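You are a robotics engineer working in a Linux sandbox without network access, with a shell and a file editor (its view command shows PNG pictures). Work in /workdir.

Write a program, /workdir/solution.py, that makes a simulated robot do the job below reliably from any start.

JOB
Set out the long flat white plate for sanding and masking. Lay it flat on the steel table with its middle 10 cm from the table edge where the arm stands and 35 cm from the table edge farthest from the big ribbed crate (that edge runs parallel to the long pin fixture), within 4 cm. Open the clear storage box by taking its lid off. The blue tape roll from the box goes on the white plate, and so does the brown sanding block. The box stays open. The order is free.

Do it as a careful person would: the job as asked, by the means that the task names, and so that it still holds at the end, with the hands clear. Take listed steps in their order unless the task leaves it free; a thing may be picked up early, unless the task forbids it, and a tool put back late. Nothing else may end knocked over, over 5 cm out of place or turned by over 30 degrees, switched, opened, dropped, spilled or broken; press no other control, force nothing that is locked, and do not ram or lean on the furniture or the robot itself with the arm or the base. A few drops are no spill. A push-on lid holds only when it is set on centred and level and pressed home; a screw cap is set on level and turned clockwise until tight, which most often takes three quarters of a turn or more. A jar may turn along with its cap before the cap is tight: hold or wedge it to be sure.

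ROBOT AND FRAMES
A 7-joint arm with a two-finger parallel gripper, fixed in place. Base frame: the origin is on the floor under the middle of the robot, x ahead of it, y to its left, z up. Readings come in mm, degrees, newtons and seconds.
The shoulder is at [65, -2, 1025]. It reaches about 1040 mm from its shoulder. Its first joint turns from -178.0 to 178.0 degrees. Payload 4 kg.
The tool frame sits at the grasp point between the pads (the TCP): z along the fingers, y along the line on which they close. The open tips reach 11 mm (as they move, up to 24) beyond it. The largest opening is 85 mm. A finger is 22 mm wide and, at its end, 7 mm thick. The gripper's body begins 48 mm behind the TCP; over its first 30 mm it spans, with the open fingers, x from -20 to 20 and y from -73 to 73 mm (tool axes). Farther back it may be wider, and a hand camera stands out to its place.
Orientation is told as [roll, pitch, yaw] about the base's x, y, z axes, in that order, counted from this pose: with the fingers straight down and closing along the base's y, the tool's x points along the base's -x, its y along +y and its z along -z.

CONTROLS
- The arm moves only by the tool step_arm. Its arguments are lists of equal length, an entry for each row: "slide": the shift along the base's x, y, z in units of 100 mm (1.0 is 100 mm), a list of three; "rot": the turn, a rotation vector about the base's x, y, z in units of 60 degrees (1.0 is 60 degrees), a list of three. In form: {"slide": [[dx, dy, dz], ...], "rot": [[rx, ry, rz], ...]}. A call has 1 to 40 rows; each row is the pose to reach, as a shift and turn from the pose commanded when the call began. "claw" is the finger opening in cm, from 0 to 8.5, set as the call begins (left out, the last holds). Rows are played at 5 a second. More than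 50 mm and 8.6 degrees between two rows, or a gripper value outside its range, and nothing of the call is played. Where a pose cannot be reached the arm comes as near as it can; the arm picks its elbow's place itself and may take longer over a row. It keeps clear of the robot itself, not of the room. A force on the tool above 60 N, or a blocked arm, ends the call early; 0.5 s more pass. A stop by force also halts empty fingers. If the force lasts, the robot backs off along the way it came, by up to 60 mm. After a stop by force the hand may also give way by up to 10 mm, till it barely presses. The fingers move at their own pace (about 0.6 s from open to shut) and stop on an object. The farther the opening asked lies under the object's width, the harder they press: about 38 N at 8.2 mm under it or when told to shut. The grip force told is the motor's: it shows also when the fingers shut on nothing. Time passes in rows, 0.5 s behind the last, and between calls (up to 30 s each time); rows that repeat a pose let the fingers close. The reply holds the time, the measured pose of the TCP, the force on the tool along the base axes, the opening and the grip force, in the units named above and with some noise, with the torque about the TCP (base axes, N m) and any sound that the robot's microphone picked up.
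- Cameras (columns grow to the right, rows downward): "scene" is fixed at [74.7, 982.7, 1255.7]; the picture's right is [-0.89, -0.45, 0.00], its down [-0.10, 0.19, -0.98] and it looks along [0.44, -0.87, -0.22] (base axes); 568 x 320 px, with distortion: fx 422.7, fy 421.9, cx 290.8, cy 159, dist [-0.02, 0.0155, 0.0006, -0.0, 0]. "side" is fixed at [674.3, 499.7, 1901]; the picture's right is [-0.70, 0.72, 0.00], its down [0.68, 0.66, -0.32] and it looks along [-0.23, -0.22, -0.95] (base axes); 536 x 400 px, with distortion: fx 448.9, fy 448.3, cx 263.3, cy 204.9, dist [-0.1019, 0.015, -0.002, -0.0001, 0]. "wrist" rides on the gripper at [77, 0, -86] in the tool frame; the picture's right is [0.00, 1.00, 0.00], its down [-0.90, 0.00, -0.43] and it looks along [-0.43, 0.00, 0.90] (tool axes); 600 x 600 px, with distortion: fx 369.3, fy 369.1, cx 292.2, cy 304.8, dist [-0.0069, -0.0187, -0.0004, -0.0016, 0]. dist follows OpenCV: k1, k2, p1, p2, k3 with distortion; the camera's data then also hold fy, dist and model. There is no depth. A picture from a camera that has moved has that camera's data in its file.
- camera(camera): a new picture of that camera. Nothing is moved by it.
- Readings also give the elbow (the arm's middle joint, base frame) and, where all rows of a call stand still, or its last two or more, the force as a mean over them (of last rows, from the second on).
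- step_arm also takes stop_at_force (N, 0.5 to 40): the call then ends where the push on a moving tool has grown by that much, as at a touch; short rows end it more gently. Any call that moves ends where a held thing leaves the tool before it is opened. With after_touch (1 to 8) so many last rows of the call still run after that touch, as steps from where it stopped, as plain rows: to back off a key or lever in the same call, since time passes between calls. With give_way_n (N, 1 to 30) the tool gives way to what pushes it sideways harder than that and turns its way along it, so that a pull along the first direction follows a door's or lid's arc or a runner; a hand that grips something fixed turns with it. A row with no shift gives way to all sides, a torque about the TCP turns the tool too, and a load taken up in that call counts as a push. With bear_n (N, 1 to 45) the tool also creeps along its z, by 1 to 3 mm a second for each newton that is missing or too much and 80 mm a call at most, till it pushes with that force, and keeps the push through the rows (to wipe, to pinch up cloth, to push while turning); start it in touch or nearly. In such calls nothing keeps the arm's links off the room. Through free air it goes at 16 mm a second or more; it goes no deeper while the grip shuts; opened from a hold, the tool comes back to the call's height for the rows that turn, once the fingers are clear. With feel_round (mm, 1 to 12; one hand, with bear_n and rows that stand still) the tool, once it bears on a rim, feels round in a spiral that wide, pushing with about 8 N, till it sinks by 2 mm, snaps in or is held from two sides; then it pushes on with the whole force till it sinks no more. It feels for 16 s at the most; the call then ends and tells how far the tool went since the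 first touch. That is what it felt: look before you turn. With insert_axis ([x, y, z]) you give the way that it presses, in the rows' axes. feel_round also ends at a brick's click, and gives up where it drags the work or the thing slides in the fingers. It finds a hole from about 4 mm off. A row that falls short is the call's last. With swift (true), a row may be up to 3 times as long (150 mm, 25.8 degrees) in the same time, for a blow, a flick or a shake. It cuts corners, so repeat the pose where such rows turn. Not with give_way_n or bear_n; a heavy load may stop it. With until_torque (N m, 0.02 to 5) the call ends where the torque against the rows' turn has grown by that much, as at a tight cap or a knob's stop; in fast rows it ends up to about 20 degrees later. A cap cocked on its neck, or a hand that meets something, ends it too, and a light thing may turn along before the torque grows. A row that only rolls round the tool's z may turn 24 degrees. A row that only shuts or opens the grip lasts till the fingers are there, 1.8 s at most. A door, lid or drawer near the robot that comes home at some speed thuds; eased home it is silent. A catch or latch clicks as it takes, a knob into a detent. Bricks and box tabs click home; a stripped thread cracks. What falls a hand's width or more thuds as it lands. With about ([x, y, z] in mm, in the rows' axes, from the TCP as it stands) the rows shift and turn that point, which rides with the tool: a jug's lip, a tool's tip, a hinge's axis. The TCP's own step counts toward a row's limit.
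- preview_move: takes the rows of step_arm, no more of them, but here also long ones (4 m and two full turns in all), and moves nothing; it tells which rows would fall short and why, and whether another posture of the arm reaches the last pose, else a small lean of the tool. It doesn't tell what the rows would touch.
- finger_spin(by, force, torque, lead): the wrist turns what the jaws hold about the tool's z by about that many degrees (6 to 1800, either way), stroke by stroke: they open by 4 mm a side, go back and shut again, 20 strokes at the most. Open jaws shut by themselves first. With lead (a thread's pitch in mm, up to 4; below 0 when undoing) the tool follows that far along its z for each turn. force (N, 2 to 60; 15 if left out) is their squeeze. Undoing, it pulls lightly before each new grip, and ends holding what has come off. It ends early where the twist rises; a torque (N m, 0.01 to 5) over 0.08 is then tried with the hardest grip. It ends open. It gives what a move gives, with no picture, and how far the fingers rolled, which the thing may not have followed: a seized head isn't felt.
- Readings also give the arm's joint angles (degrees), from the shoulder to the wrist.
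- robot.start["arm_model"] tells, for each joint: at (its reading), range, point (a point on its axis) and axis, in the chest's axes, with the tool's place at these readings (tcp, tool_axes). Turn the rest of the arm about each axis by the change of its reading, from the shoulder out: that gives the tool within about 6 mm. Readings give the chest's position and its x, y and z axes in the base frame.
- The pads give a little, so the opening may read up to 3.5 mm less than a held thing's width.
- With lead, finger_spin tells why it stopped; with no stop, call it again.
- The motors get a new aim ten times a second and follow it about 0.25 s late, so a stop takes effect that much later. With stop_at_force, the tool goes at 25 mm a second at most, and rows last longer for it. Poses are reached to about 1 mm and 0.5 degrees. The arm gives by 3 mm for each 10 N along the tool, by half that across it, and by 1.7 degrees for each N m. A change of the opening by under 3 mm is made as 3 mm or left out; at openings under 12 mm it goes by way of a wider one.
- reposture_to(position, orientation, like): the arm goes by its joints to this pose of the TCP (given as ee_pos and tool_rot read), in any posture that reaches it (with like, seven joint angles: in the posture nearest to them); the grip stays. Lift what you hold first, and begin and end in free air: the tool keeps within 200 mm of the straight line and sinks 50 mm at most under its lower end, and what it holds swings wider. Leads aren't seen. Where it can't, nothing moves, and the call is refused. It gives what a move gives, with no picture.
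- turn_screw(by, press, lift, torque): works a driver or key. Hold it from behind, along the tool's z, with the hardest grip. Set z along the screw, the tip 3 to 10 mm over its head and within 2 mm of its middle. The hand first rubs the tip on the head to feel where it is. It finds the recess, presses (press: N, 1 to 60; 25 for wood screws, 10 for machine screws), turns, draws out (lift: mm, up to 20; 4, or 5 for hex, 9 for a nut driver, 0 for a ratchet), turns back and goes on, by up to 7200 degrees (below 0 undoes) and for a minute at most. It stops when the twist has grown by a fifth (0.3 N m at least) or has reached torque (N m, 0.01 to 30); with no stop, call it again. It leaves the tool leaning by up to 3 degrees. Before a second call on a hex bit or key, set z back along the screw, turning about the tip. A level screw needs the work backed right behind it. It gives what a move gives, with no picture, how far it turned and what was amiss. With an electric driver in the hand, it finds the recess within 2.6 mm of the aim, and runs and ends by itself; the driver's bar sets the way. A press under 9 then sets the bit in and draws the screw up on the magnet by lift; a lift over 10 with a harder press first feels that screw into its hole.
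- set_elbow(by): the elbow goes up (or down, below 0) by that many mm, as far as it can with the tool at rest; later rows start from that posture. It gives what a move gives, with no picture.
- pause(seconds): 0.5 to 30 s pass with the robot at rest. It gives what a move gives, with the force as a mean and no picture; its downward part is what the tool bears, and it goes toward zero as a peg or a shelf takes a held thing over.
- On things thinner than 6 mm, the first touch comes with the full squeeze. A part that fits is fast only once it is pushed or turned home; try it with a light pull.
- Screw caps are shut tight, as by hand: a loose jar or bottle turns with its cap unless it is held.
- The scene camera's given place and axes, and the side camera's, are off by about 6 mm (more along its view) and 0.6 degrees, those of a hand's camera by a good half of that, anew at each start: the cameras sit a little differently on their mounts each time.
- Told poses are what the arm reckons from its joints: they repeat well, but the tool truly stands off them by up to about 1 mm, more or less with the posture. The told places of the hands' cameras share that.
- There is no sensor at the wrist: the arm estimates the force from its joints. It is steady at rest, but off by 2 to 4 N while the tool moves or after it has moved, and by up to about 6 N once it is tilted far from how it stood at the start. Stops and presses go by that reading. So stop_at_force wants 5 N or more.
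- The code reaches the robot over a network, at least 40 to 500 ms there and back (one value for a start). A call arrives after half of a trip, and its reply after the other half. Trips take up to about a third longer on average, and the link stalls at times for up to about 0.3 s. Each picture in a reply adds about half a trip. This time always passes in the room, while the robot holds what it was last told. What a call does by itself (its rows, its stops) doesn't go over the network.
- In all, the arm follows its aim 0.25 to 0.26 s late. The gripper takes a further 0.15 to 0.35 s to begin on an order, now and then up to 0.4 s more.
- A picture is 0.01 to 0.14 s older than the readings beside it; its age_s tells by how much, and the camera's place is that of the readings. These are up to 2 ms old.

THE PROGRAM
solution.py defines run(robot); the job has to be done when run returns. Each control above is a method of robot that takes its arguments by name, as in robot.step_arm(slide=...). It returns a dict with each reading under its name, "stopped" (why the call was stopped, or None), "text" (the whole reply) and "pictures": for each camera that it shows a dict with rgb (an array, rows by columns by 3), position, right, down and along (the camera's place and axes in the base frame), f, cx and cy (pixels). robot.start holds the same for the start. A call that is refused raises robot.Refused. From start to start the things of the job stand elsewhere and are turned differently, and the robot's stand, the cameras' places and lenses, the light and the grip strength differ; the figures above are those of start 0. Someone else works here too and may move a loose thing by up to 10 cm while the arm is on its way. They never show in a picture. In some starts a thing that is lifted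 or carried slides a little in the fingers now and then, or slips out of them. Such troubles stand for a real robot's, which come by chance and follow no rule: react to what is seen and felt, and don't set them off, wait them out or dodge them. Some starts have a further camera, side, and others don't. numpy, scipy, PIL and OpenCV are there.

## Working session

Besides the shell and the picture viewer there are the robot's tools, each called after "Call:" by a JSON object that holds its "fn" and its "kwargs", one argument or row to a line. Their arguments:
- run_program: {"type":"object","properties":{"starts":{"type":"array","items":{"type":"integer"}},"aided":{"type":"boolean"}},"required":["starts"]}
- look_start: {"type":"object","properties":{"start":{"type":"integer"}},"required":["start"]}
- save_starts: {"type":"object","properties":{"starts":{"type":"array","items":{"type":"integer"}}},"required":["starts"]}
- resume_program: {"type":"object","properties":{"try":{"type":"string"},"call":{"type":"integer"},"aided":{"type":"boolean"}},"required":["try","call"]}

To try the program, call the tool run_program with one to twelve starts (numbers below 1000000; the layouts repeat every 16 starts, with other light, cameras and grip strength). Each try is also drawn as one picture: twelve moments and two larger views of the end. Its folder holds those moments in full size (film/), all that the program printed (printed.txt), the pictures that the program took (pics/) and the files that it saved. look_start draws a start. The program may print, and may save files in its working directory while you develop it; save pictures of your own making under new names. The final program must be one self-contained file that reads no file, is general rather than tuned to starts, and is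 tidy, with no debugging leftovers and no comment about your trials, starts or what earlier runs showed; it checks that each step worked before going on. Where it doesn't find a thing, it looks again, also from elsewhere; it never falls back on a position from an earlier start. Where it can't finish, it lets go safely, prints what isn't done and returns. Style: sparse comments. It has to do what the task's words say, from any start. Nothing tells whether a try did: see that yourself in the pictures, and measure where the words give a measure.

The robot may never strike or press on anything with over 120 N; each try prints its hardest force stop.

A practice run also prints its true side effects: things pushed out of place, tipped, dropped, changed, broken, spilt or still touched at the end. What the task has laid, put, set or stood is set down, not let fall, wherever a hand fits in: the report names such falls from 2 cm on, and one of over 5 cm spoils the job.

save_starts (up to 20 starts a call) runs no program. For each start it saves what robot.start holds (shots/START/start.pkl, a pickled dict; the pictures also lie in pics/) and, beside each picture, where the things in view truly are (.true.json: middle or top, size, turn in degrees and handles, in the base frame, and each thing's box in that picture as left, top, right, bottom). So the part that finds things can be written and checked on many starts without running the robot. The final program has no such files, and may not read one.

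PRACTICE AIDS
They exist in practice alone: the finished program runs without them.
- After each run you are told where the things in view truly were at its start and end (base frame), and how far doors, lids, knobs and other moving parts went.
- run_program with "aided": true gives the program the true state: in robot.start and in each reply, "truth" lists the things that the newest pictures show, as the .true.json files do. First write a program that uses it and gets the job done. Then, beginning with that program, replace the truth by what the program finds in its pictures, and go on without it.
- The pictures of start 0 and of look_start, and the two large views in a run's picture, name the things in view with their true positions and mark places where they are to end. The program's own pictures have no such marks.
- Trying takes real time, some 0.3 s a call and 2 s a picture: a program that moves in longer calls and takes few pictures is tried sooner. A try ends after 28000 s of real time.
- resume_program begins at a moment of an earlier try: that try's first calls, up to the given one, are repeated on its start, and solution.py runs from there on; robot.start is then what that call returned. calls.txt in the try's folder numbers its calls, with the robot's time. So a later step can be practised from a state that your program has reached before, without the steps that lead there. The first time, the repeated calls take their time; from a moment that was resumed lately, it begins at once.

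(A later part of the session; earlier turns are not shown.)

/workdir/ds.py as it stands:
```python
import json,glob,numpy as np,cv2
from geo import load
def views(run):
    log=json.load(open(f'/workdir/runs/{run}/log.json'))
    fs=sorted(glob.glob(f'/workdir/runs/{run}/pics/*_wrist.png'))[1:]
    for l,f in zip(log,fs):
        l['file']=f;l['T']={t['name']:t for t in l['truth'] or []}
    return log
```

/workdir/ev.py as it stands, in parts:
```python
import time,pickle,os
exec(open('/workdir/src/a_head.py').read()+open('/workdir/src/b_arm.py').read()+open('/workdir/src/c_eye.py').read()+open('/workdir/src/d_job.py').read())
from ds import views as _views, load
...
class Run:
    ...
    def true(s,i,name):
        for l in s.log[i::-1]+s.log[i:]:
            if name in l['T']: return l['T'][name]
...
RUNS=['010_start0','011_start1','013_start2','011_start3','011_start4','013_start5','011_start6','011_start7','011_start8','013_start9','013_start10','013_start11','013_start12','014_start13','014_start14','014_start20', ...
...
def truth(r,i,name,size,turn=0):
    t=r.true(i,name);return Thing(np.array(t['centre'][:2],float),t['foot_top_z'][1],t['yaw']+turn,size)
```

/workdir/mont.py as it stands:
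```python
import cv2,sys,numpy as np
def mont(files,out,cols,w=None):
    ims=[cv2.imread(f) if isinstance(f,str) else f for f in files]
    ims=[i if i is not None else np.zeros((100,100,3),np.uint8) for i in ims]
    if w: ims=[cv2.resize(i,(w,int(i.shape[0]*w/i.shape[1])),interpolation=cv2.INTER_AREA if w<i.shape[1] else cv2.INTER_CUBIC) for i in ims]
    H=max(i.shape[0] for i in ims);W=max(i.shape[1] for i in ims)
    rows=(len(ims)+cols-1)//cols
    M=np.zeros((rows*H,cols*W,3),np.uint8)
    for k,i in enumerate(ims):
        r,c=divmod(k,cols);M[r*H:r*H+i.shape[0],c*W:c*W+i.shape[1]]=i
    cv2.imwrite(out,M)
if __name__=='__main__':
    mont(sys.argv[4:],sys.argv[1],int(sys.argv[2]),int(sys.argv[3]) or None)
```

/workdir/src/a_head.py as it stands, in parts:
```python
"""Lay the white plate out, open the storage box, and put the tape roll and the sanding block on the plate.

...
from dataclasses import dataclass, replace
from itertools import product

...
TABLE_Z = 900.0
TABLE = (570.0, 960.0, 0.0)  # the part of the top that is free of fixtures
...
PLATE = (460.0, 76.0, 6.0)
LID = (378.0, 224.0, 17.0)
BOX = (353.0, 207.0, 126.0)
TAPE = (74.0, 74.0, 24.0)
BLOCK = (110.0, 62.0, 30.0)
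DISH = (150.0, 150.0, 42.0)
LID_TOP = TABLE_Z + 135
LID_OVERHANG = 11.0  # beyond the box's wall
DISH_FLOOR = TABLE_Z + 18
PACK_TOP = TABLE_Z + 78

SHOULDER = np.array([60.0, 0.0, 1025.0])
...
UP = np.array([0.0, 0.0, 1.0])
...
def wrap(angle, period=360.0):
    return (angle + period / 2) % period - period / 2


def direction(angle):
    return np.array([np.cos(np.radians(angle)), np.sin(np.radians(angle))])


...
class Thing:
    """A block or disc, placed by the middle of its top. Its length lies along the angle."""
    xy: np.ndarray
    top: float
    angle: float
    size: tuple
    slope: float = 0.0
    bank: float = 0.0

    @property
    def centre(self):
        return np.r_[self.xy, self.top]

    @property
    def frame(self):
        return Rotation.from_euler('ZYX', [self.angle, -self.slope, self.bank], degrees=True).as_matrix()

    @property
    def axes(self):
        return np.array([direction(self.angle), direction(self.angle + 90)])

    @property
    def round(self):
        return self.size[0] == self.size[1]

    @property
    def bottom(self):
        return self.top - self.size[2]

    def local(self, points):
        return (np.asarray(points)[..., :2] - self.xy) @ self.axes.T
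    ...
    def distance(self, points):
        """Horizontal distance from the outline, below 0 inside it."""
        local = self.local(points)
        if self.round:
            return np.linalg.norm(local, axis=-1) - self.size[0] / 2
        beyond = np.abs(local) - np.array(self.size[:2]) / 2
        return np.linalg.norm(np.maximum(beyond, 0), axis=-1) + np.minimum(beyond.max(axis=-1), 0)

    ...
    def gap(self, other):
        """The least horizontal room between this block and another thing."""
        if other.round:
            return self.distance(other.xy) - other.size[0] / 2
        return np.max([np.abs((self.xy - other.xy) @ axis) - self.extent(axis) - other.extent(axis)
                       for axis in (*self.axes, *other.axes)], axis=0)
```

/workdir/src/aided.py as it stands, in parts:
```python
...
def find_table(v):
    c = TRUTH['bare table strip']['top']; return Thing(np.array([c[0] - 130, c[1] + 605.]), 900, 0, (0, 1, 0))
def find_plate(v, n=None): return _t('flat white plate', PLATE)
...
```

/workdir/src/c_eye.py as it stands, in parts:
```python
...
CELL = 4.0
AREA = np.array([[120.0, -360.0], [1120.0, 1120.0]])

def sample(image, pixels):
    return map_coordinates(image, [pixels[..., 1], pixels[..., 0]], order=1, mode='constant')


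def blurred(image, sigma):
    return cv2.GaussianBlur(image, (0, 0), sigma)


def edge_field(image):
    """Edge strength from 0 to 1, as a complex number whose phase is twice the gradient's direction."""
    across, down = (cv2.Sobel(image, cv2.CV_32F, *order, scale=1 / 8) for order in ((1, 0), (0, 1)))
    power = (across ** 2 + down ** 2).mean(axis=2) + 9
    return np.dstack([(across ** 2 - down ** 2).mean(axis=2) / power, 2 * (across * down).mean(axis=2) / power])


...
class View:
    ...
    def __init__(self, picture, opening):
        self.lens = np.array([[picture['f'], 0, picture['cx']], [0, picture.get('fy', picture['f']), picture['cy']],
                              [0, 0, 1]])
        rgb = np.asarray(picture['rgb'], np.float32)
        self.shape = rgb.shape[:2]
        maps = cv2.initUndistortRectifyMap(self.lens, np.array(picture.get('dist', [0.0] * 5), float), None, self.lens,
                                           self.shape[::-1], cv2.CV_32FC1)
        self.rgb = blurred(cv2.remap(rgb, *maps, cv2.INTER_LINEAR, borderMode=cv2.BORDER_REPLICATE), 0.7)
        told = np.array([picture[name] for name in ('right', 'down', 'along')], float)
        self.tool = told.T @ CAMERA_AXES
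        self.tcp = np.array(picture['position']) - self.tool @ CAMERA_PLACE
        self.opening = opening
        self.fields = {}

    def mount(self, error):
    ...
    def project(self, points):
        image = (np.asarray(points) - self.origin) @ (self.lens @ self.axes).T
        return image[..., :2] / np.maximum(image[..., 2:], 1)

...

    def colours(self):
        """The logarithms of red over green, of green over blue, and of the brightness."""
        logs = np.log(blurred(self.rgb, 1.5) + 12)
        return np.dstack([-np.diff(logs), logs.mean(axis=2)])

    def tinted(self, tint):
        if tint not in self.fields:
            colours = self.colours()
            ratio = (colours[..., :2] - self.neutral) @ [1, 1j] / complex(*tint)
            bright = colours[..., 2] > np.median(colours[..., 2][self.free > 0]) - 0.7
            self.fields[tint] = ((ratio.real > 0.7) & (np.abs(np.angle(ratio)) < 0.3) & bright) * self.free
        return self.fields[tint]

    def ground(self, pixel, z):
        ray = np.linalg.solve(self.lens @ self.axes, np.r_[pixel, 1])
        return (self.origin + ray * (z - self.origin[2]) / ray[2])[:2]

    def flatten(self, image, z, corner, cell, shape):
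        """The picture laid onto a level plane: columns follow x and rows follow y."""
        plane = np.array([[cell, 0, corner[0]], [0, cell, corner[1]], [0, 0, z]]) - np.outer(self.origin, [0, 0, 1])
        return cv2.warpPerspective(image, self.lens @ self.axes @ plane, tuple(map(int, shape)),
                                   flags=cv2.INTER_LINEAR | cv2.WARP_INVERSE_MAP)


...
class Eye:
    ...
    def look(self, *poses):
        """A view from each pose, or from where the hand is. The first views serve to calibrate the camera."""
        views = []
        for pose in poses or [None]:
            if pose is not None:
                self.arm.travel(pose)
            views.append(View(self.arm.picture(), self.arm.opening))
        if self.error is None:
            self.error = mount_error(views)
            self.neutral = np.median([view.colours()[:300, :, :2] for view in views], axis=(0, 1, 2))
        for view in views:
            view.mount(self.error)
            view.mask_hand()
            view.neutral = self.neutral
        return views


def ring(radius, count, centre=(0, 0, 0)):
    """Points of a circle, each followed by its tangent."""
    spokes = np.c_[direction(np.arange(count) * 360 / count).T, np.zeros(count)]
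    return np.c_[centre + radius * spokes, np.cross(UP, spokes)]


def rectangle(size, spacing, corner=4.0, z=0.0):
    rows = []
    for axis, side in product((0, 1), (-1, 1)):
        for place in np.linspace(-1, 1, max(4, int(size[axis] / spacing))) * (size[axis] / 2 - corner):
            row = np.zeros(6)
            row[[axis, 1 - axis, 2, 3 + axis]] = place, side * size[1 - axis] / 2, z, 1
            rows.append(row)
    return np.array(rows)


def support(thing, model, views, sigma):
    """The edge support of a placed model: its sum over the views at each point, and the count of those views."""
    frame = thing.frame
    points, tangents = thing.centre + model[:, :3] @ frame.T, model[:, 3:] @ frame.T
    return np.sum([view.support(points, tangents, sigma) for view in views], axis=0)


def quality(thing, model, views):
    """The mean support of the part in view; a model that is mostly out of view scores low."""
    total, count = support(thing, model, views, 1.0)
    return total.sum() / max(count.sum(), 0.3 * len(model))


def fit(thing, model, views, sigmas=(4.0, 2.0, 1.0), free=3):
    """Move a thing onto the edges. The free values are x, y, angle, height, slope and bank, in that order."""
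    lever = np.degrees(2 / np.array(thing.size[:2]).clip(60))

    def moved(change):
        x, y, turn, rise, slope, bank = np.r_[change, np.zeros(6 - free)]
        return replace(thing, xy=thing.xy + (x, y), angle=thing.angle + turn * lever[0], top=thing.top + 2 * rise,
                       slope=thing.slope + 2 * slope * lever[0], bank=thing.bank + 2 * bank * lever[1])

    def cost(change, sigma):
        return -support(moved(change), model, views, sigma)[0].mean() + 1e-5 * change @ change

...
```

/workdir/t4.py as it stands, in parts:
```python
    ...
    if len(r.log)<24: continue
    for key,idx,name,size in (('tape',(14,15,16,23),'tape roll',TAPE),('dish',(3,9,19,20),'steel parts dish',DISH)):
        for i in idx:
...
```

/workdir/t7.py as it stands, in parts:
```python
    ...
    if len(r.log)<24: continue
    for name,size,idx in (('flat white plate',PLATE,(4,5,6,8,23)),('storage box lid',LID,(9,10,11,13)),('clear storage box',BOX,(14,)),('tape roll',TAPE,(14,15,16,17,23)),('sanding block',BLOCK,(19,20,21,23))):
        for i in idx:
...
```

```bash
cd /workdir && cp -r src src_old && python3 - <<'E'
h=open('src/a_head.py').read()
h=h.replace('''LID_OVERHANG = 11.0  # beyond the box's wall
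DISH_FLOOR = TABLE_Z + 18
PACK_TOP = TABLE_Z + 78
''','''LID_OVERHANG = 11.0  # beyond the box's wall
NAMES = {TABLE: 'table', PLATE: 'plate', LID: 'lid', BOX: 'box', TAPE: 'tape roll', BLOCK: 'sanding block',
         DISH: 'dish'}
''')
h=h.replace('''    @property
    def bottom(self):''','''    @property
    def level(self):
        return replace(self, slope=0.0, bank=0.0)

    @property
    def tilt(self):
        return np.degrees(np.arccos(self.frame[2, 2].clip(-1, 1)))

    @property
    def peak(self):
        return self.top + np.abs(self.frame[2, :2]) @ self.size[:2] / 2

    @property
    def bottom(self):''')
h=h.replace('''        """The least horizontal room between this block and another thing."""
        if other.round:
            return self.distance(other.xy) - other.size[0] / 2
''','''        """The least horizontal room between two things."""
        if other.round:
            return self.distance(other.xy) - other.size[0] / 2
        if self.round:
            return other.gap(self)
''')
open('src/a_head.py','w').write(h)

s=open('src/c_eye.py').read()
a=s.index('def ring(')
s=s[:a]+'''def ring(radius, count, centre=(0, 0, 0)):
    """Points of a circle, each followed by its tangent."""
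    spokes = np.c_[direction(np.arange(count) * 360 / count).T, np.zeros(count)]
    return np.c_[centre + radius * spokes, np.cross(UP, spokes)]


def rectangle(size, spacing, corner=4.0, z=0.0):
    rows = []
    for axis, side in product((0, 1), (-1, 1)):
        for place in np.linspace(-1, 1, int(size[axis] / spacing)) * (size[axis] / 2 - corner):
            row = np.zeros(6)
            row[[axis, 1 - axis, 2, 3 + axis]] = place, side * size[1 - axis] / 2, z, 1
            rows.append(row)
    return np.array(rows)


def grid(length, width, spacing):
    steps = (np.linspace(-size / 2, size / 2, int(size / spacing) + 1) for size in (length, width))
    return np.array(list(product(*steps, [0])))


PLATE_HOLES = [ring(radius, 8, (side * x, side * y, 0)) for side in (-1, 1)
               for x, y, radius in ((185, 0, 5), (62, 0, 5), (25, 0, 3.4), (0, 25, 3.4))]
EDGES = {
    PLATE: np.vstack([rectangle((459, 74.6), 10), *PLATE_HOLES]),
    LID: np.vstack([rectangle((368, 219), 14, 25), rectangle((351, 202), 14, 20)]),
    BOX: np.vstack([rectangle((357, 211), 14, 22), rectangle((349, 203), 14, 20, -19)]),
    DISH: np.vstack([ring(74.5, 48, (0, 0, -3)), ring(63.5, 24, (0, 0, -30))]),
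    TAPE: np.vstack([ring(38, 40), ring(24.3, 28)]),
    BLOCK: rectangle((110, 61.5), 4, 3, -2.5),
    TABLE: np.array([(0, -y, 0, 0, 1, 0) for y in range(8, 800, 12)] +
                    [(x, 0, 0, 1, 0, 0) for x in range(8, 450, 8)], float),
}
FACES = {TAPE: ring(31.5, 24)[:, :3], BLOCK: grid(96, 48, 16), LID: grid(330, 180, 8)}
TINTS = {TAPE: (-0.38, -0.41), BLOCK: (0.25, 0.36)}
# The merit from which a find counts, and that from which no better one is looked for.
MERITS = {PLATE: (0.52, 0.66), LID: (0.5, 0.8), BOX: (0.5, 0.7), DISH: (0.45, 0.6), TAPE: (0.5, 0.85),
          BLOCK: (0.55, 0.85), TABLE: (0.55, 0.75)}


def support(thing, views, sigma):
    """The sum of the edge support over a thing's edge points in all views, and how many of them are in view."""
    frame, model = thing.frame, EDGES[thing.size]
    points, tangents = thing.centre + model[:, :3] @ frame.T, model[:, 3:] @ frame.T
    return np.sum([view.support(points, tangents, sigma) for view in views], axis=(0, 2))


def face_share(thing, views, image_of):
    points = thing.centre + FACES[thing.size] @ thing.frame.T
    total, count = np.sum([[sample(image, view.project(points)).sum() for image in (image_of(view), view.free)]
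                           for view in views], axis=0)
    return total / max(count, 0.4 * len(points))


def merit(thing, views):
    """How well the pictures show a thing at its place, from 0 to about 1."""
    total, count = support(thing, views, 1.0)
    value = total / max(count, 0.35 * len(EDGES[thing.size]))
    if thing.size in TINTS:
        return value * face_share(thing, views, lambda view: view.tinted(TINTS[thing.size]))
    if thing.size == LID:  # nothing looks dark through it
        return value * max(0.3, 1 - 5 * face_share(thing, views, lambda view: view.dark(0.5)))
    return value


def fit(thing, views, free, sigmas=(5.0, 2.5, 1.0)):
    """Move a thing onto the edges. The free values are x, y, angle, height, slope and bank, in that order."""
    lever = np.degrees(2 / np.array(thing.size[:2]))

    def moved(change):
        x, y, turn, rise, slope, bank = np.r_[change, np.zeros(6 - free)]
        return replace(thing, xy=thing.xy + (x, y), angle=thing.angle + turn * lever[0], top=thing.top + 2 * rise,
                       slope=thing.slope + 2 * slope * lever[0], bank=thing.bank + 2 * bank * lever[1])

    def cost(change, sigma):
        return -support(moved(change), views, sigma)[0] / len(EDGES[thing.size]) + 1e-5 * change @ change

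    change = np.zeros(free)
    for sigma in sigmas:
        simplex = change + np.vstack([np.zeros(free), np.eye(free) * sigma])
        change = minimize(cost, change, (sigma,), method='Nelder-Mead',
                          options=dict(initial_simplex=simplex, xatol=0.1 * sigma, fatol=1.0)).x
    return moved(change)


def refined(start, views):
    """The best fit from a start: level, unless a tilt matches the pictures clearly better."""
    if start.size in (TABLE, BOX, DISH):
        return fit(start, views, 3)
    flat = fit(start.level, views, 4)
    tipped = fit(fit(start, views, 6) if start.tilt else flat, views, 6, (2.5, 1.0))
    return tipped if merit(tipped, views) > merit(flat, views) + 0.05 else flat


class Search:
    """Tries a thing at every place of an area, on the pictures' edges as laid onto level planes."""

    def __init__(self, views, area, size):
        self.views, self.corner, self.model = views, area[0], EDGES[size]
        self.margin = int(np.linalg.norm(self.model[:, :3], axis=1).max() / CELL) + 2
        self.cells = ((area[1] - area[0]) / CELL).astype(int)
        self.layers = {}

    def layer(self, z):
        if z not in self.layers:
            shape = self.cells + 2 * self.margin
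            where = z, self.corner - CELL * (self.margin + 0.25), CELL / 2, 2 * shape
            total, count = 0, 0
            for view in self.views:
                free = cv2.erode(view.flatten(view.free, *where), np.ones((3, 3)))
                total = total + edge_field(view.flatten(view.rgb, *where)) * free[..., None]
                count = count + free
            mean = cv2.resize(total / np.maximum(count, 1)[..., None], tuple(shape), interpolation=cv2.INTER_AREA)
            self.layers[z] = cv2.split(blurred(mean, 0.8).astype(np.float32))
        return self.layers[z]

    def place(self, thing):
        """The best place for a thing at its given height and attitude, with its score."""
        frame = thing.frame
        points, ways = self.model[:, :3] @ frame.T, (self.model[:, 3:] @ frame.T)[:, :2] @ [1, 1j]
        heights = LID_TOP + 12 * np.round((thing.top + points[:, 2] - LID_TOP) / 12)
        cells = np.round(points[:, :2] / CELL).astype(int) + self.margin
        total = np.zeros(self.cells[::-1], np.float32)
        for (x, y), z, weights in zip(cells, heights, direction(2 * np.angle(ways, deg=True)).T):
            for plane, weight in zip(self.layer(z), weights):
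                cv2.scaleAdd(plane[y:y + self.cells[1], x:x + self.cells[0]], -weight, total, total)
        row, column = np.unravel_index(total.argmax(), total.shape)
        return total[row, column], replace(thing, xy=self.corner + CELL * np.array([column, row]))

    def best(self, guesses, count):
        return distinct([thing for _, thing in sorted(map(self.place, guesses), key=lambda hit: -hit[0])], count)


def distinct(things, count):
    kept = []
    for thing in things:
        if len(kept) < count and all(np.linalg.norm(thing.centre - other.centre) > 11 or
                                     abs(wrap(thing.angle - other.angle, 180)) > 7 or
                                     abs(thing.tilt - other.tilt) > 12 for other in kept):
            kept.append(thing)
    return kept


def patches(view, tint):
    """The middles of the largest patches of a tint."""
    mask = cv2.morphologyEx(view.tinted(tint).astype(np.uint8), cv2.MORPH_OPEN, np.ones((3, 3)))
    _, _, stats, middles = cv2.connectedComponentsWithStats(cv2.morphologyEx(mask, cv2.MORPH_CLOSE, np.ones((7, 7))))
    areas = stats[1:, cv2.CC_STAT_AREA]
    return [middles[index + 1] for index in np.argsort(-areas)[:3] if areas[index] > 250]


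def tinted_starts(size, views):
    """Rounds of starts for the tape or the block, on the patches of its tint: first level, then tilted."""
    for tilts in ([(0, 0)], [(20, 0), (-20, 0), (0, 25), (0, -25), (45, 0), (-45, 0), (70, 0), (-70, 0)]):
        angles = range(0, 180, 10) if size == BLOCK or len(tilts) > 1 else [0]
        starts = []
        for view in views:
            for pixel in patches(view, TINTS[size]):
                guesses = [Thing(view.ground(pixel, top), top, angle, size, *tilt) for angle in angles
                           for top in TABLE_Z + np.arange(24, 150, 12) for tilt in tilts]
                starts += distinct(sorted(guesses, key=lambda guess: -support(guess, views, 4.0)[0]), 3)
        yield distinct(sorted(starts, key=lambda start: -merit(fit(start, views, 4, (4.0,)), views)), 5)


def outline_starts(size, views, near):
    """Rounds of starts for the large things, from a search for their edges: first level, then leaning."""
    search = Search(views, np.array([near.xy - 300, near.xy + 300]) if near else AREA, size)
    origin = np.zeros(2)
    tops = [TABLE_Z + size[2]] + {PLATE: [LID_TOP + PLATE[2]], LID: [LID_TOP]}.get(size, [])
    angles = {TABLE: np.arange(-12, 12.1, 1.5), DISH: [0]}.get(size, range(0, 180, 3))
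    yield search.best([Thing(origin, top, angle, size) for top in tops for angle in angles], 4)
    if size == PLATE:
        leaning = [Thing(origin, rest, angle, size, slope) for rest in (TABLE_Z, TABLE_Z + 40)
                   for angle in range(0, 360, 4) for slope in (6, 14, 22, 31)]
    elif size == LID and near:
        leaning = [Thing(origin, TABLE_Z, near.angle + turn, size, slope, bank) for turn in range(-36, 37, 4)
                   for slope in range(-33, 34, 11) for bank in range(-36, 37, 18)]
    else:
        return
    yield search.best([replace(thing, top=thing.peak + size[2]) for thing in leaning], 6)


def find(size, views, near=None):
    """Where the pictures show a thing, or None."""
    enough, certain = MERITS[size]
    rounds = tinted_starts(size, views) if size in TINTS else outline_starts(size, views, near)
    best, highest = None, enough
    for starts in chain([[near]] if near else [], rounds):
        for thing in (refined(start, views) for start in starts):
            value = merit(thing, views)
            if value > highest and thing.bottom > TABLE_Z - 15:
                best, highest = thing, value
        if highest > certain:
            break
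    return best
'''
s=s.replace('''            colours = self.colours()
            ratio = (colours[..., :2] - self.neutral) @ [1, 1j] / complex(*tint)
            bright = colours[..., 2] > np.median(colours[..., 2][self.free > 0]) - 0.7
            self.fields[tint] = ((ratio.real > 0.7) & (np.abs(np.angle(ratio)) < 0.3) & bright) * self.free
''','''            ratio = (self.colours[..., :2] - self.neutral) @ [1, 1j] / complex(*tint)
            self.fields[tint] = ((ratio.real > 0.7) & (np.abs(np.angle(ratio)) < 0.3)) * (self.free - self.dark(0.7))
''')
a=s.index('    def colours(self');b=s.index('    def tinted(')
s=s[:a]+'''    def dark(self, depth):
        return (self.colours[..., 2] < self.brightness - depth) * self.free

'''+s[b:]
s=s.replace('''        self.opening = opening
        self.fields = {}
''','''        logs = np.log(blurred(self.rgb, 1.5) + 12)
        self.colours = np.dstack([-np.diff(logs), logs.mean(axis=2)])  # red to green, green to blue, brightness
        self.brightness = np.median(self.colours[:350, :, 2])
        self.opening = opening
        self.fields = {}
''').replace('view.colours()[','view.colours[')
s=s.replace("AREA = np.array([[120.0, -360.0], [1120.0, 1120.0]])","AREA = np.array([[120.0, -360.0], [1120.0, 1200.0]])")
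open('src/c_eye.py','w').write(s)
h=open('src/a_head.py').read().replace('import product','import chain, product');open('src/a_head.py','w').write(h)
e=open('ev.py').read().replace('view.colours()[','view.colours[');open('ev.py','w').write(e)
E
cat > t5.py <<'E'
exec(open('ev.py').read())
import sys
def rep(size,vs,T,near=None):
    t0=time.time();f=find(size,vs,near)
    if f is None: return 'None %.1fs'%(time.time()-t0)
    return '%.0f,%.0f,%.0f a%.1f t%.0f q%.2f %.1fs'%(*(f.centre-T.centre),wrap(f.angle-T.angle,180) if not f.round else 0,f.tilt,merit(f,vs),time.time()-t0)
for n in RUNS[int(sys.argv[1])::2]:
    r=Run(n);vs=[r[i] for i in range(4)]
    c=r.true(0,'bare table strip')['top'];T=Thing(np.array([c[0]-130,c[1]+605.]),900,0,(0,1,0))
    o=[rep(TABLE,vs,T),rep(DISH,vs,truth(r,0,'steel parts dish',DISH)),rep(PLATE,vs,truth(r,0,'flat white plate',PLATE)),rep(LID,vs,replace(truth(r,0,'clear storage box',LID,90),top=LID_TOP))]
    if len(r.log)>23:
        B=truth(r,14,'clear storage box',BOX,90);L=replace(B,size=LID,top=LID_TOP)
        o+=['box',rep(BOX,[r[14]],B,B),'FALSE lid %.2f'%merit(refined(L,[r[14]]),[r[14]]),'lid9',rep(LID,[r[9]],L,L),'lid13',rep(LID,[r[13]],truth(r,13,'storage box lid',LID,90),L)]
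        for i in (14,16,23): o.append(rep(TAPE,[r[i]],truth(r,i,'tape roll',TAPE)))
        for i in (19,20,23): o.append(rep(BLOCK,[r[i]],truth(r,i,'sanding block',BLOCK)))
    print(n,' | '.join(o))
E
(OMP_NUM_THREADS=1 python3 t5.py 0 > v/o0.txt 2>&1 &  OMP_NUM_THREADS=1 python3 t5.py 1 > v/o1.txt 2>&1; wait); cat v/o0.txt v/o1.txt
```

```text
010_start0 4,1,0 a0.1 t0 q0.97 5.1s | 3,0,0 a0.0 t0 q0.72 0.8s | 3,-0,-1 a-0.1 t0 q0.82 4.6s | 3,0,2 a0.3 t0 q0.67 4.7s | box | 4,-2,0 a0.2 t0 q0.86 0.2s | FALSE lid 0.44 | lid9 | 1,-0,-1 a0.2 t0 q0.96 0.3s | lid13 | -156,-171,42 a-43.6 t35 q0.55 7.9s | 2,-1,1 a0.0 t0 q1.09 0.4s | 1,0,1 a0.0 t0 q1.03 0.6s | 1,1,2 a0.0 t0 q1.10 0.7s | 2,0,0 a0.1 t0 q1.00 0.8s | 1,-0,-0 a0.1 t0 q1.00 1.0s | 2,1,1 a0.2 t0 q0.89 0.7s
013_start2 3,4,0 a0.1 t0 q0.98 2.3s | 2,2,0 a0.0 t0 q0.74 0.7s | 3,1,-1 a0.1 t0 q0.82 3.9s | 3,2,0 a0.1 t0 q0.70 3.9s | box | 4,-1,0 a0.2 t0 q0.87 0.2s | FALSE lid 0.55 | lid9 | 1,1,0 a0.1 t0 q0.94 0.2s | lid13 | None 7.5s | 2,1,1 a0.0 t0 q1.10 0.4s | 1,1,-0 a0.0 t0 q1.05 0.8s | 2,1,1 a0.0 t0 q1.10 0.5s | 1,1,0 a0.1 t0 q1.01 0.5s | 1,0,-0 a0.1 t0 q1.02 0.8s | 2,2,0 a0.1 t0 q0.89 0.4s
011_start4 3,6,0 a0.1 t0 q1.01 2.5s | 3,1,0 a0.0 t0 q0.76 0.8s | 3,0,-1 a-0.1 t0 q0.87 4.4s | 3,0,-0 a0.1 t0 q0.75 4.4s
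011_start6 -0,1,0 a0.1 t0 q0.99 2.4s | -1,1,0 a0.0 t0 q0.73 0.8s | -1,1,0 a0.0 t0 q0.92 4.3s | -1,1,1 a0.1 t0 q0.67 3.8s | box | 1,3,0 a0.4 t0 q0.84 0.2s | FALSE lid 0.59 | lid9 | -4,0,-1 a0.1 t0 q0.95 0.3s | lid13 | None 7.6s | -0,1,1 a0.0 t0 q1.08 0.4s | -0,1,1 a0.0 t0 q1.06 0.6s | -0,1,1 a0.0 t0 q1.12 0.5s | -0,0,1 a-0.0 t0 q1.03 0.5s | 1,1,0 a-0.0 t0 q1.03 0.7s | -1,1,-1 a0.1 t0 q0.91 0.4s
011_start8 -1,0,0 a0.1 t0 q1.01 2.6s | -1,-0,0 a0.0 t0 q0.74 0.8s | -1,0,1 a0.1 t0 q0.88 4.0s | -1,0,-1 a0.0 t0 q0.76 3.4s | box | 1,-1,0 a0.6 t0 q0.89 0.2s | FALSE lid 0.68 | lid9 | -5,1,-1 a0.1 t0 q0.97 0.2s | lid13 | None 7.2s | -2,-0,1 a0.0 t0 q1.05 0.4s | -1,1,1 a0.0 t0 q1.09 0.5s | -1,-0,1 a0.0 t0 q1.12 0.5s | -1,0,0 a0.1 t0 q1.05 0.5s | -0,-0,0 a0.1 t0 q1.02 0.9s | -1,0,1 a-0.1 t0 q0.93 0.4s
013_start10 1,-2,0 a-0.1 t0 q0.98 2.3s | -0,0,0 a0.0 t0 q0.67 0.8s | 0,-1,-0 a-0.1 t0 q0.86 3.7s | -1,-2,2 a-0.2 t0 q0.67 4.2s | box | 1,1,0 a-0.2 t0 q0.91 0.2s | FALSE lid 0.66 | lid9 | 0,-0,-1 a-0.4 t0 q0.94 0.2s | lid13 | None 8.1s | 0,-1,2 a0.0 t0 q1.10 0.4s | 0,-0,0 a0.0 t0 q1.02 0.5s | 0,-1,1 a0.0 t0 q1.11 0.5s | 0,-0,0 a-0.3 t0 q1.03 0.5s | 1,-1,0 a-0.4 t0 q1.02 0.8s | -1,-1,-0 a-0.2 t0 q0.91 0.5s
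013_start12 2,1,0 a0.2 t0 q0.99 2.4s | 2,-1,0 a0.0 t0 q0.78 0.8s | 2,-0,-0 a-0.1 t0 q0.84 4.2s | 1,-1,2 a0.4 t0 q0.68 4.1s
014_start14 3,-5,0 a-0.2 t0 q0.96 3.1s | -1,-5,0 a0.0 t0 q0.78 0.8s | -1,-2,1 a0.1 t0 q0.81 4.5s | -1,-2,-3 a0.1 t0 q0.75 6.2s | box | 1,-4,0 a0.4 t0 q0.86 0.2s | FALSE lid 0.64 | lid9 | -1,-3,-0 a0.2 t0 q0.99 0.3s | lid13 | None 8.2s | -2,-2,-0 a0.0 t0 q1.03 0.4s | -1,1,1 a0.0 t0 q1.07 0.6s | 0,-1,-0 a0.0 t0 q1.12 0.6s | -1,-1,-0 a0.2 t0 q1.03 0.7s | -1,-0,0 a0.3 t0 q1.01 0.9s | -0,-1,1 a0.3 t0 q0.92 0.5s
014_start23 -1,1,0 a-0.1 t0 q0.81 2.4s | -2,1,0 a0.0 t0 q0.62 0.9s | -1,1,0 a-0.1 t0 q0.83 5.6s | -1,0,1 a-0.1 t0 q0.70 4.1s | box | 1,2,0 a0.1 t0 q0.84 0.2s | FALSE lid 0.52 | lid9 | -2,1,-1 a-0.1 t0 q0.93 0.4s | lid13 | -1,1,1 a0.2 t0 q0.85 9.9s | -1,0,1 a0.0 t0 q1.08 0.4s | -1,0,1 a0.0 t0 q1.06 0.5s | -2,-0,1 a0.0 t0 q1.10 0.5s | -1,0,0 a-0.1 t0 q1.01 0.5s | 0,0,0 a-0.2 t0 q0.99 0.9s | -1,1,1 a-0.5 t0 q0.91 0.6s
011_start1 2,-2,0 a-0.0 t0 q0.96 5.0s | 1,-2,0 a0.0 t0 q0.74 0.8s | 0,-1,-2 a0.0 t0 q0.78 4.4s | 0,-1,0 a0.4 t0 q0.68 4.2s | box | 2,0,0 a0.3 t0 q0.86 0.2s | FALSE lid 0.47 | lid9 | -0,-1,-1 a0.3 t0 q0.97 0.2s | lid13 | -166,-151,96 a1.2 t29 q0.50 7.7s | -0,-0,-1 a0.0 t0 q1.10 0.4s | 1,0,1 a0.0 t0 q1.05 0.6s | 0,-1,0 a0.0 t0 q1.11 0.6s | 1,-1,-0 a0.2 t0 q1.01 0.6s | 1,-1,0 a0.2 t0 q1.01 0.9s | 1,-0,1 a0.4 t0 q0.91 0.4s
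011_start3 3,-2,0 a-0.1 t0 q1.01 2.4s | 0,-1,0 a0.0 t0 q0.73 0.8s | 1,-2,-2 a-0.2 t0 q0.90 3.4s | 2,-6,-5 a-0.1 t0 q0.69 4.1s | box | 2,-3,0 a0.1 t0 q0.91 0.2s | FALSE lid 0.62 | lid9 | -1,-1,-2 a-0.1 t0 q0.98 0.2s | lid13 | 315,-203,27 a-10.2 t0 q0.63 7.6s | 1,-1,-1 a0.0 t0 q1.08 0.4s | 1,-0,-0 a0.0 t0 q1.08 0.5s | 2,-1,-0 a0.0 t0 q1.11 0.6s | 1,-0,-0 a-0.3 t0 q1.03 0.6s | 1,-0,-0 a-0.1 t0 q1.01 1.1s | 0,-0,10 a0.6 t9 q0.93 0.5s
013_start5 3,2,0 a0.0 t0 q0.98 2.4s | 3,-0,0 a0.0 t0 q0.69 0.8s | 2,0,0 a-0.1 t0 q0.88 4.0s | 2,-1,0 a0.1 t0 q0.69 3.9s | box | 3,-2,0 a0.2 t0 q0.86 0.2s | FALSE lid 0.59 | lid9 | 1,0,-2 a0.3 t0 q0.98 0.3s | lid13 | 271,-215,60 a-10.0 t0 q0.61 7.4s | 1,0,-1 a0.0 t0 q1.07 0.4s | 0,2,0 a0.0 t0 q1.06 0.5s | 1,1,1 a0.0 t0 q1.11 0.5s | 1,1,-0 a0.2 t0 q1.04 0.6s | 0,1,-0 a0.2 t0 q1.03 1.0s | 1,1,1 a0.4 t0 q0.91 0.5s
011_start7 2,-3,0 a0.0 t0 q0.92 2.4s | 1,-2,0 a0.0 t0 q0.67 0.7s | 1,-1,-0 a-0.1 t0 q0.82 4.1s | -3,-0,-14 a0.1 t0 q0.68 3.6s
013_start9 1,1,0 a0.1 t0 q0.94 2.4s | 1,0,0 a0.0 t0 q0.71 0.8s | 1,-0,-2 a-0.0 t0 q0.77 3.9s | 1,0,-1 a0.3 t0 q0.71 3.9s
013_start11 0,0,0 a0.1 t0 q1.00 2.4s | 1,1,0 a0.0 t0 q0.76 0.8s | 2,1,-2 a0.1 t0 q0.87 4.1s | 1,1,-2 a-0.0 t0 q0.74 4.0s
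014_start13 2,2,0 a0.1 t0 q1.02 2.8s | 1,1,0 a0.0 t0 q0.70 0.9s | 2,1,-1 a0.1 t0 q0.84 4.1s | 1,2,-0 a0.1 t0 q0.69 4.3s | box | 3,3,0 a0.3 t0 q0.86 0.2s | FALSE lid 0.48 | lid9 | -0,2,-1 a0.0 t0 q0.99 0.3s | lid13 | None 8.4s | 1,1,2 a0.0 t0 q1.06 0.4s | 0,2,0 a0.0 t0 q1.04 0.5s | -0,1,1 a0.0 t0 q1.10 0.5s | 1,1,0 a-0.1 t0 q1.01 0.5s | 1,0,-0 a-0.1 t0 q1.00 0.9s | -0,1,0 a-0.0 t0 q0.90 0.5s
014_start20 4,5,0 a0.1 t0 q1.01 2.6s | 4,-0,0 a0.0 t0 q0.76 0.8s | 4,-0,-1 a-0.1 t0 q0.86 4.2s | 4,-0,0 a0.1 t0 q0.76 5.6s | box | 5,-3,0 a0.2 t0 q0.87 0.2s | FALSE lid 0.68 | lid9 | 3,-2,2 a-0.0 t0 q0.99 0.3s | lid13 | None 8.6s | 3,-1,3 a0.0 t0 q1.04 0.4s | 2,-0,0 a0.0 t0 q1.07 0.9s | 3,2,2 a0.0 t0 q1.12 0.6s | 3,0,1 a-0.0 t0 q1.03 0.7s | 2,-1,-1 a-0.0 t0 q1.00 0.9s | 2,2,1 a-0.3 t0 q0.91 0.6s
014_start28 3,2,0 a-0.0 t0 q0.99 2.3s | 1,-0,0 a0.0 t0 q0.74 0.8s | 1,-0,1 a-0.1 t0 q0.80 4.0s | 1,-0,2 a0.1 t0 q0.69 4.5s | box | 2,2,0 a-0.2 t0 q0.82 0.2s | FALSE lid 0.52 | lid9 | -5,-0,-0 a-0.8 t0 q0.96 0.2s | lid13 | None 8.5s | 0,-1,1 a0.0 t0 q1.08 0.5s | -0,0,1 a0.0 t0 q1.05 1.0s | 1,0,2 a0.0 t0 q1.09 0.6s | 1,0,1 a0.0 t0 q1.00 0.6s | 0,0,0 a0.2 t0 q0.98 0.9s | 1,0,1 a0.0 t0 q0.88 0.5s
```

```bash
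cd /workdir && cat > t8.py <<'E'
exec(open('ev.py').read())
np.set_printoptions(suppress=True,precision=2,linewidth=200)
for n in RUNS:
    r=Run(n)
    if len(r.log)<24: continue
    o=[]
    for i in (1,9,13,14):
        T=truth(r,i,'storage box lid',LID,90) if i==13 else replace(truth(r,i,'clear storage box',LID,90),top=LID_TOP)
        v=r[i];px=v.project(T.centre+FACES[LID]@T.frame.T);b=sample(v.colours[...,2],px)[sample(v.free,px)>.99]
        o.append(np.array([np.mean(b<np.median(b)-d) for d in (.2,.3,.4)]))
    print(n,*o)
E
python3 t8.py
```

```text
010_start0 [0. 0. 0.] [0. 0. 0.] [0. 0. 0.] [0.23 0.16 0.12]
011_start1 [0. 0. 0.] [0. 0. 0.] [0. 0. 0.] [0.22 0.15 0.11]
013_start2 [0. 0. 0.] [0. 0. 0.] [0. 0. 0.] [0.22 0.13 0.1 ]
011_start3 [0. 0. 0.] [0. 0. 0.] [0. 0. 0.] [0.23 0.13 0.1 ]
013_start5 [0.01 0.   0.  ] [0. 0. 0.] [0. 0. 0.] [0.21 0.13 0.1 ]
011_start6 [0. 0. 0.] [0. 0. 0.] [0. 0. 0.] [0.19 0.13 0.1 ]
011_start8 [0.01 0.   0.  ] [0. 0. 0.] [0. 0. 0.] [0.18 0.12 0.09]
013_start10 [0.01 0.   0.  ] [0. 0. 0.] [0. 0. 0.] [0.2  0.11 0.08]
014_start13 [0. 0. 0.] [0. 0. 0.] [0. 0. 0.] [0.2  0.16 0.12]
014_start14 [0.01 0.   0.  ] [0. 0. 0.] [0. 0. 0.] [0.16 0.12 0.09]
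014_start20 [0.01 0.   0.  ] [0. 0. 0.] [0. 0. 0.] [0.2  0.11 0.08]
014_start23 [0. 0. 0.] [0. 0. 0.] [0. 0. 0.] [0.21 0.15 0.11]
014_start28 [0. 0. 0.] [0. 0. 0.] [0. 0. 0.] [0.19 0.15 0.1 ]
```

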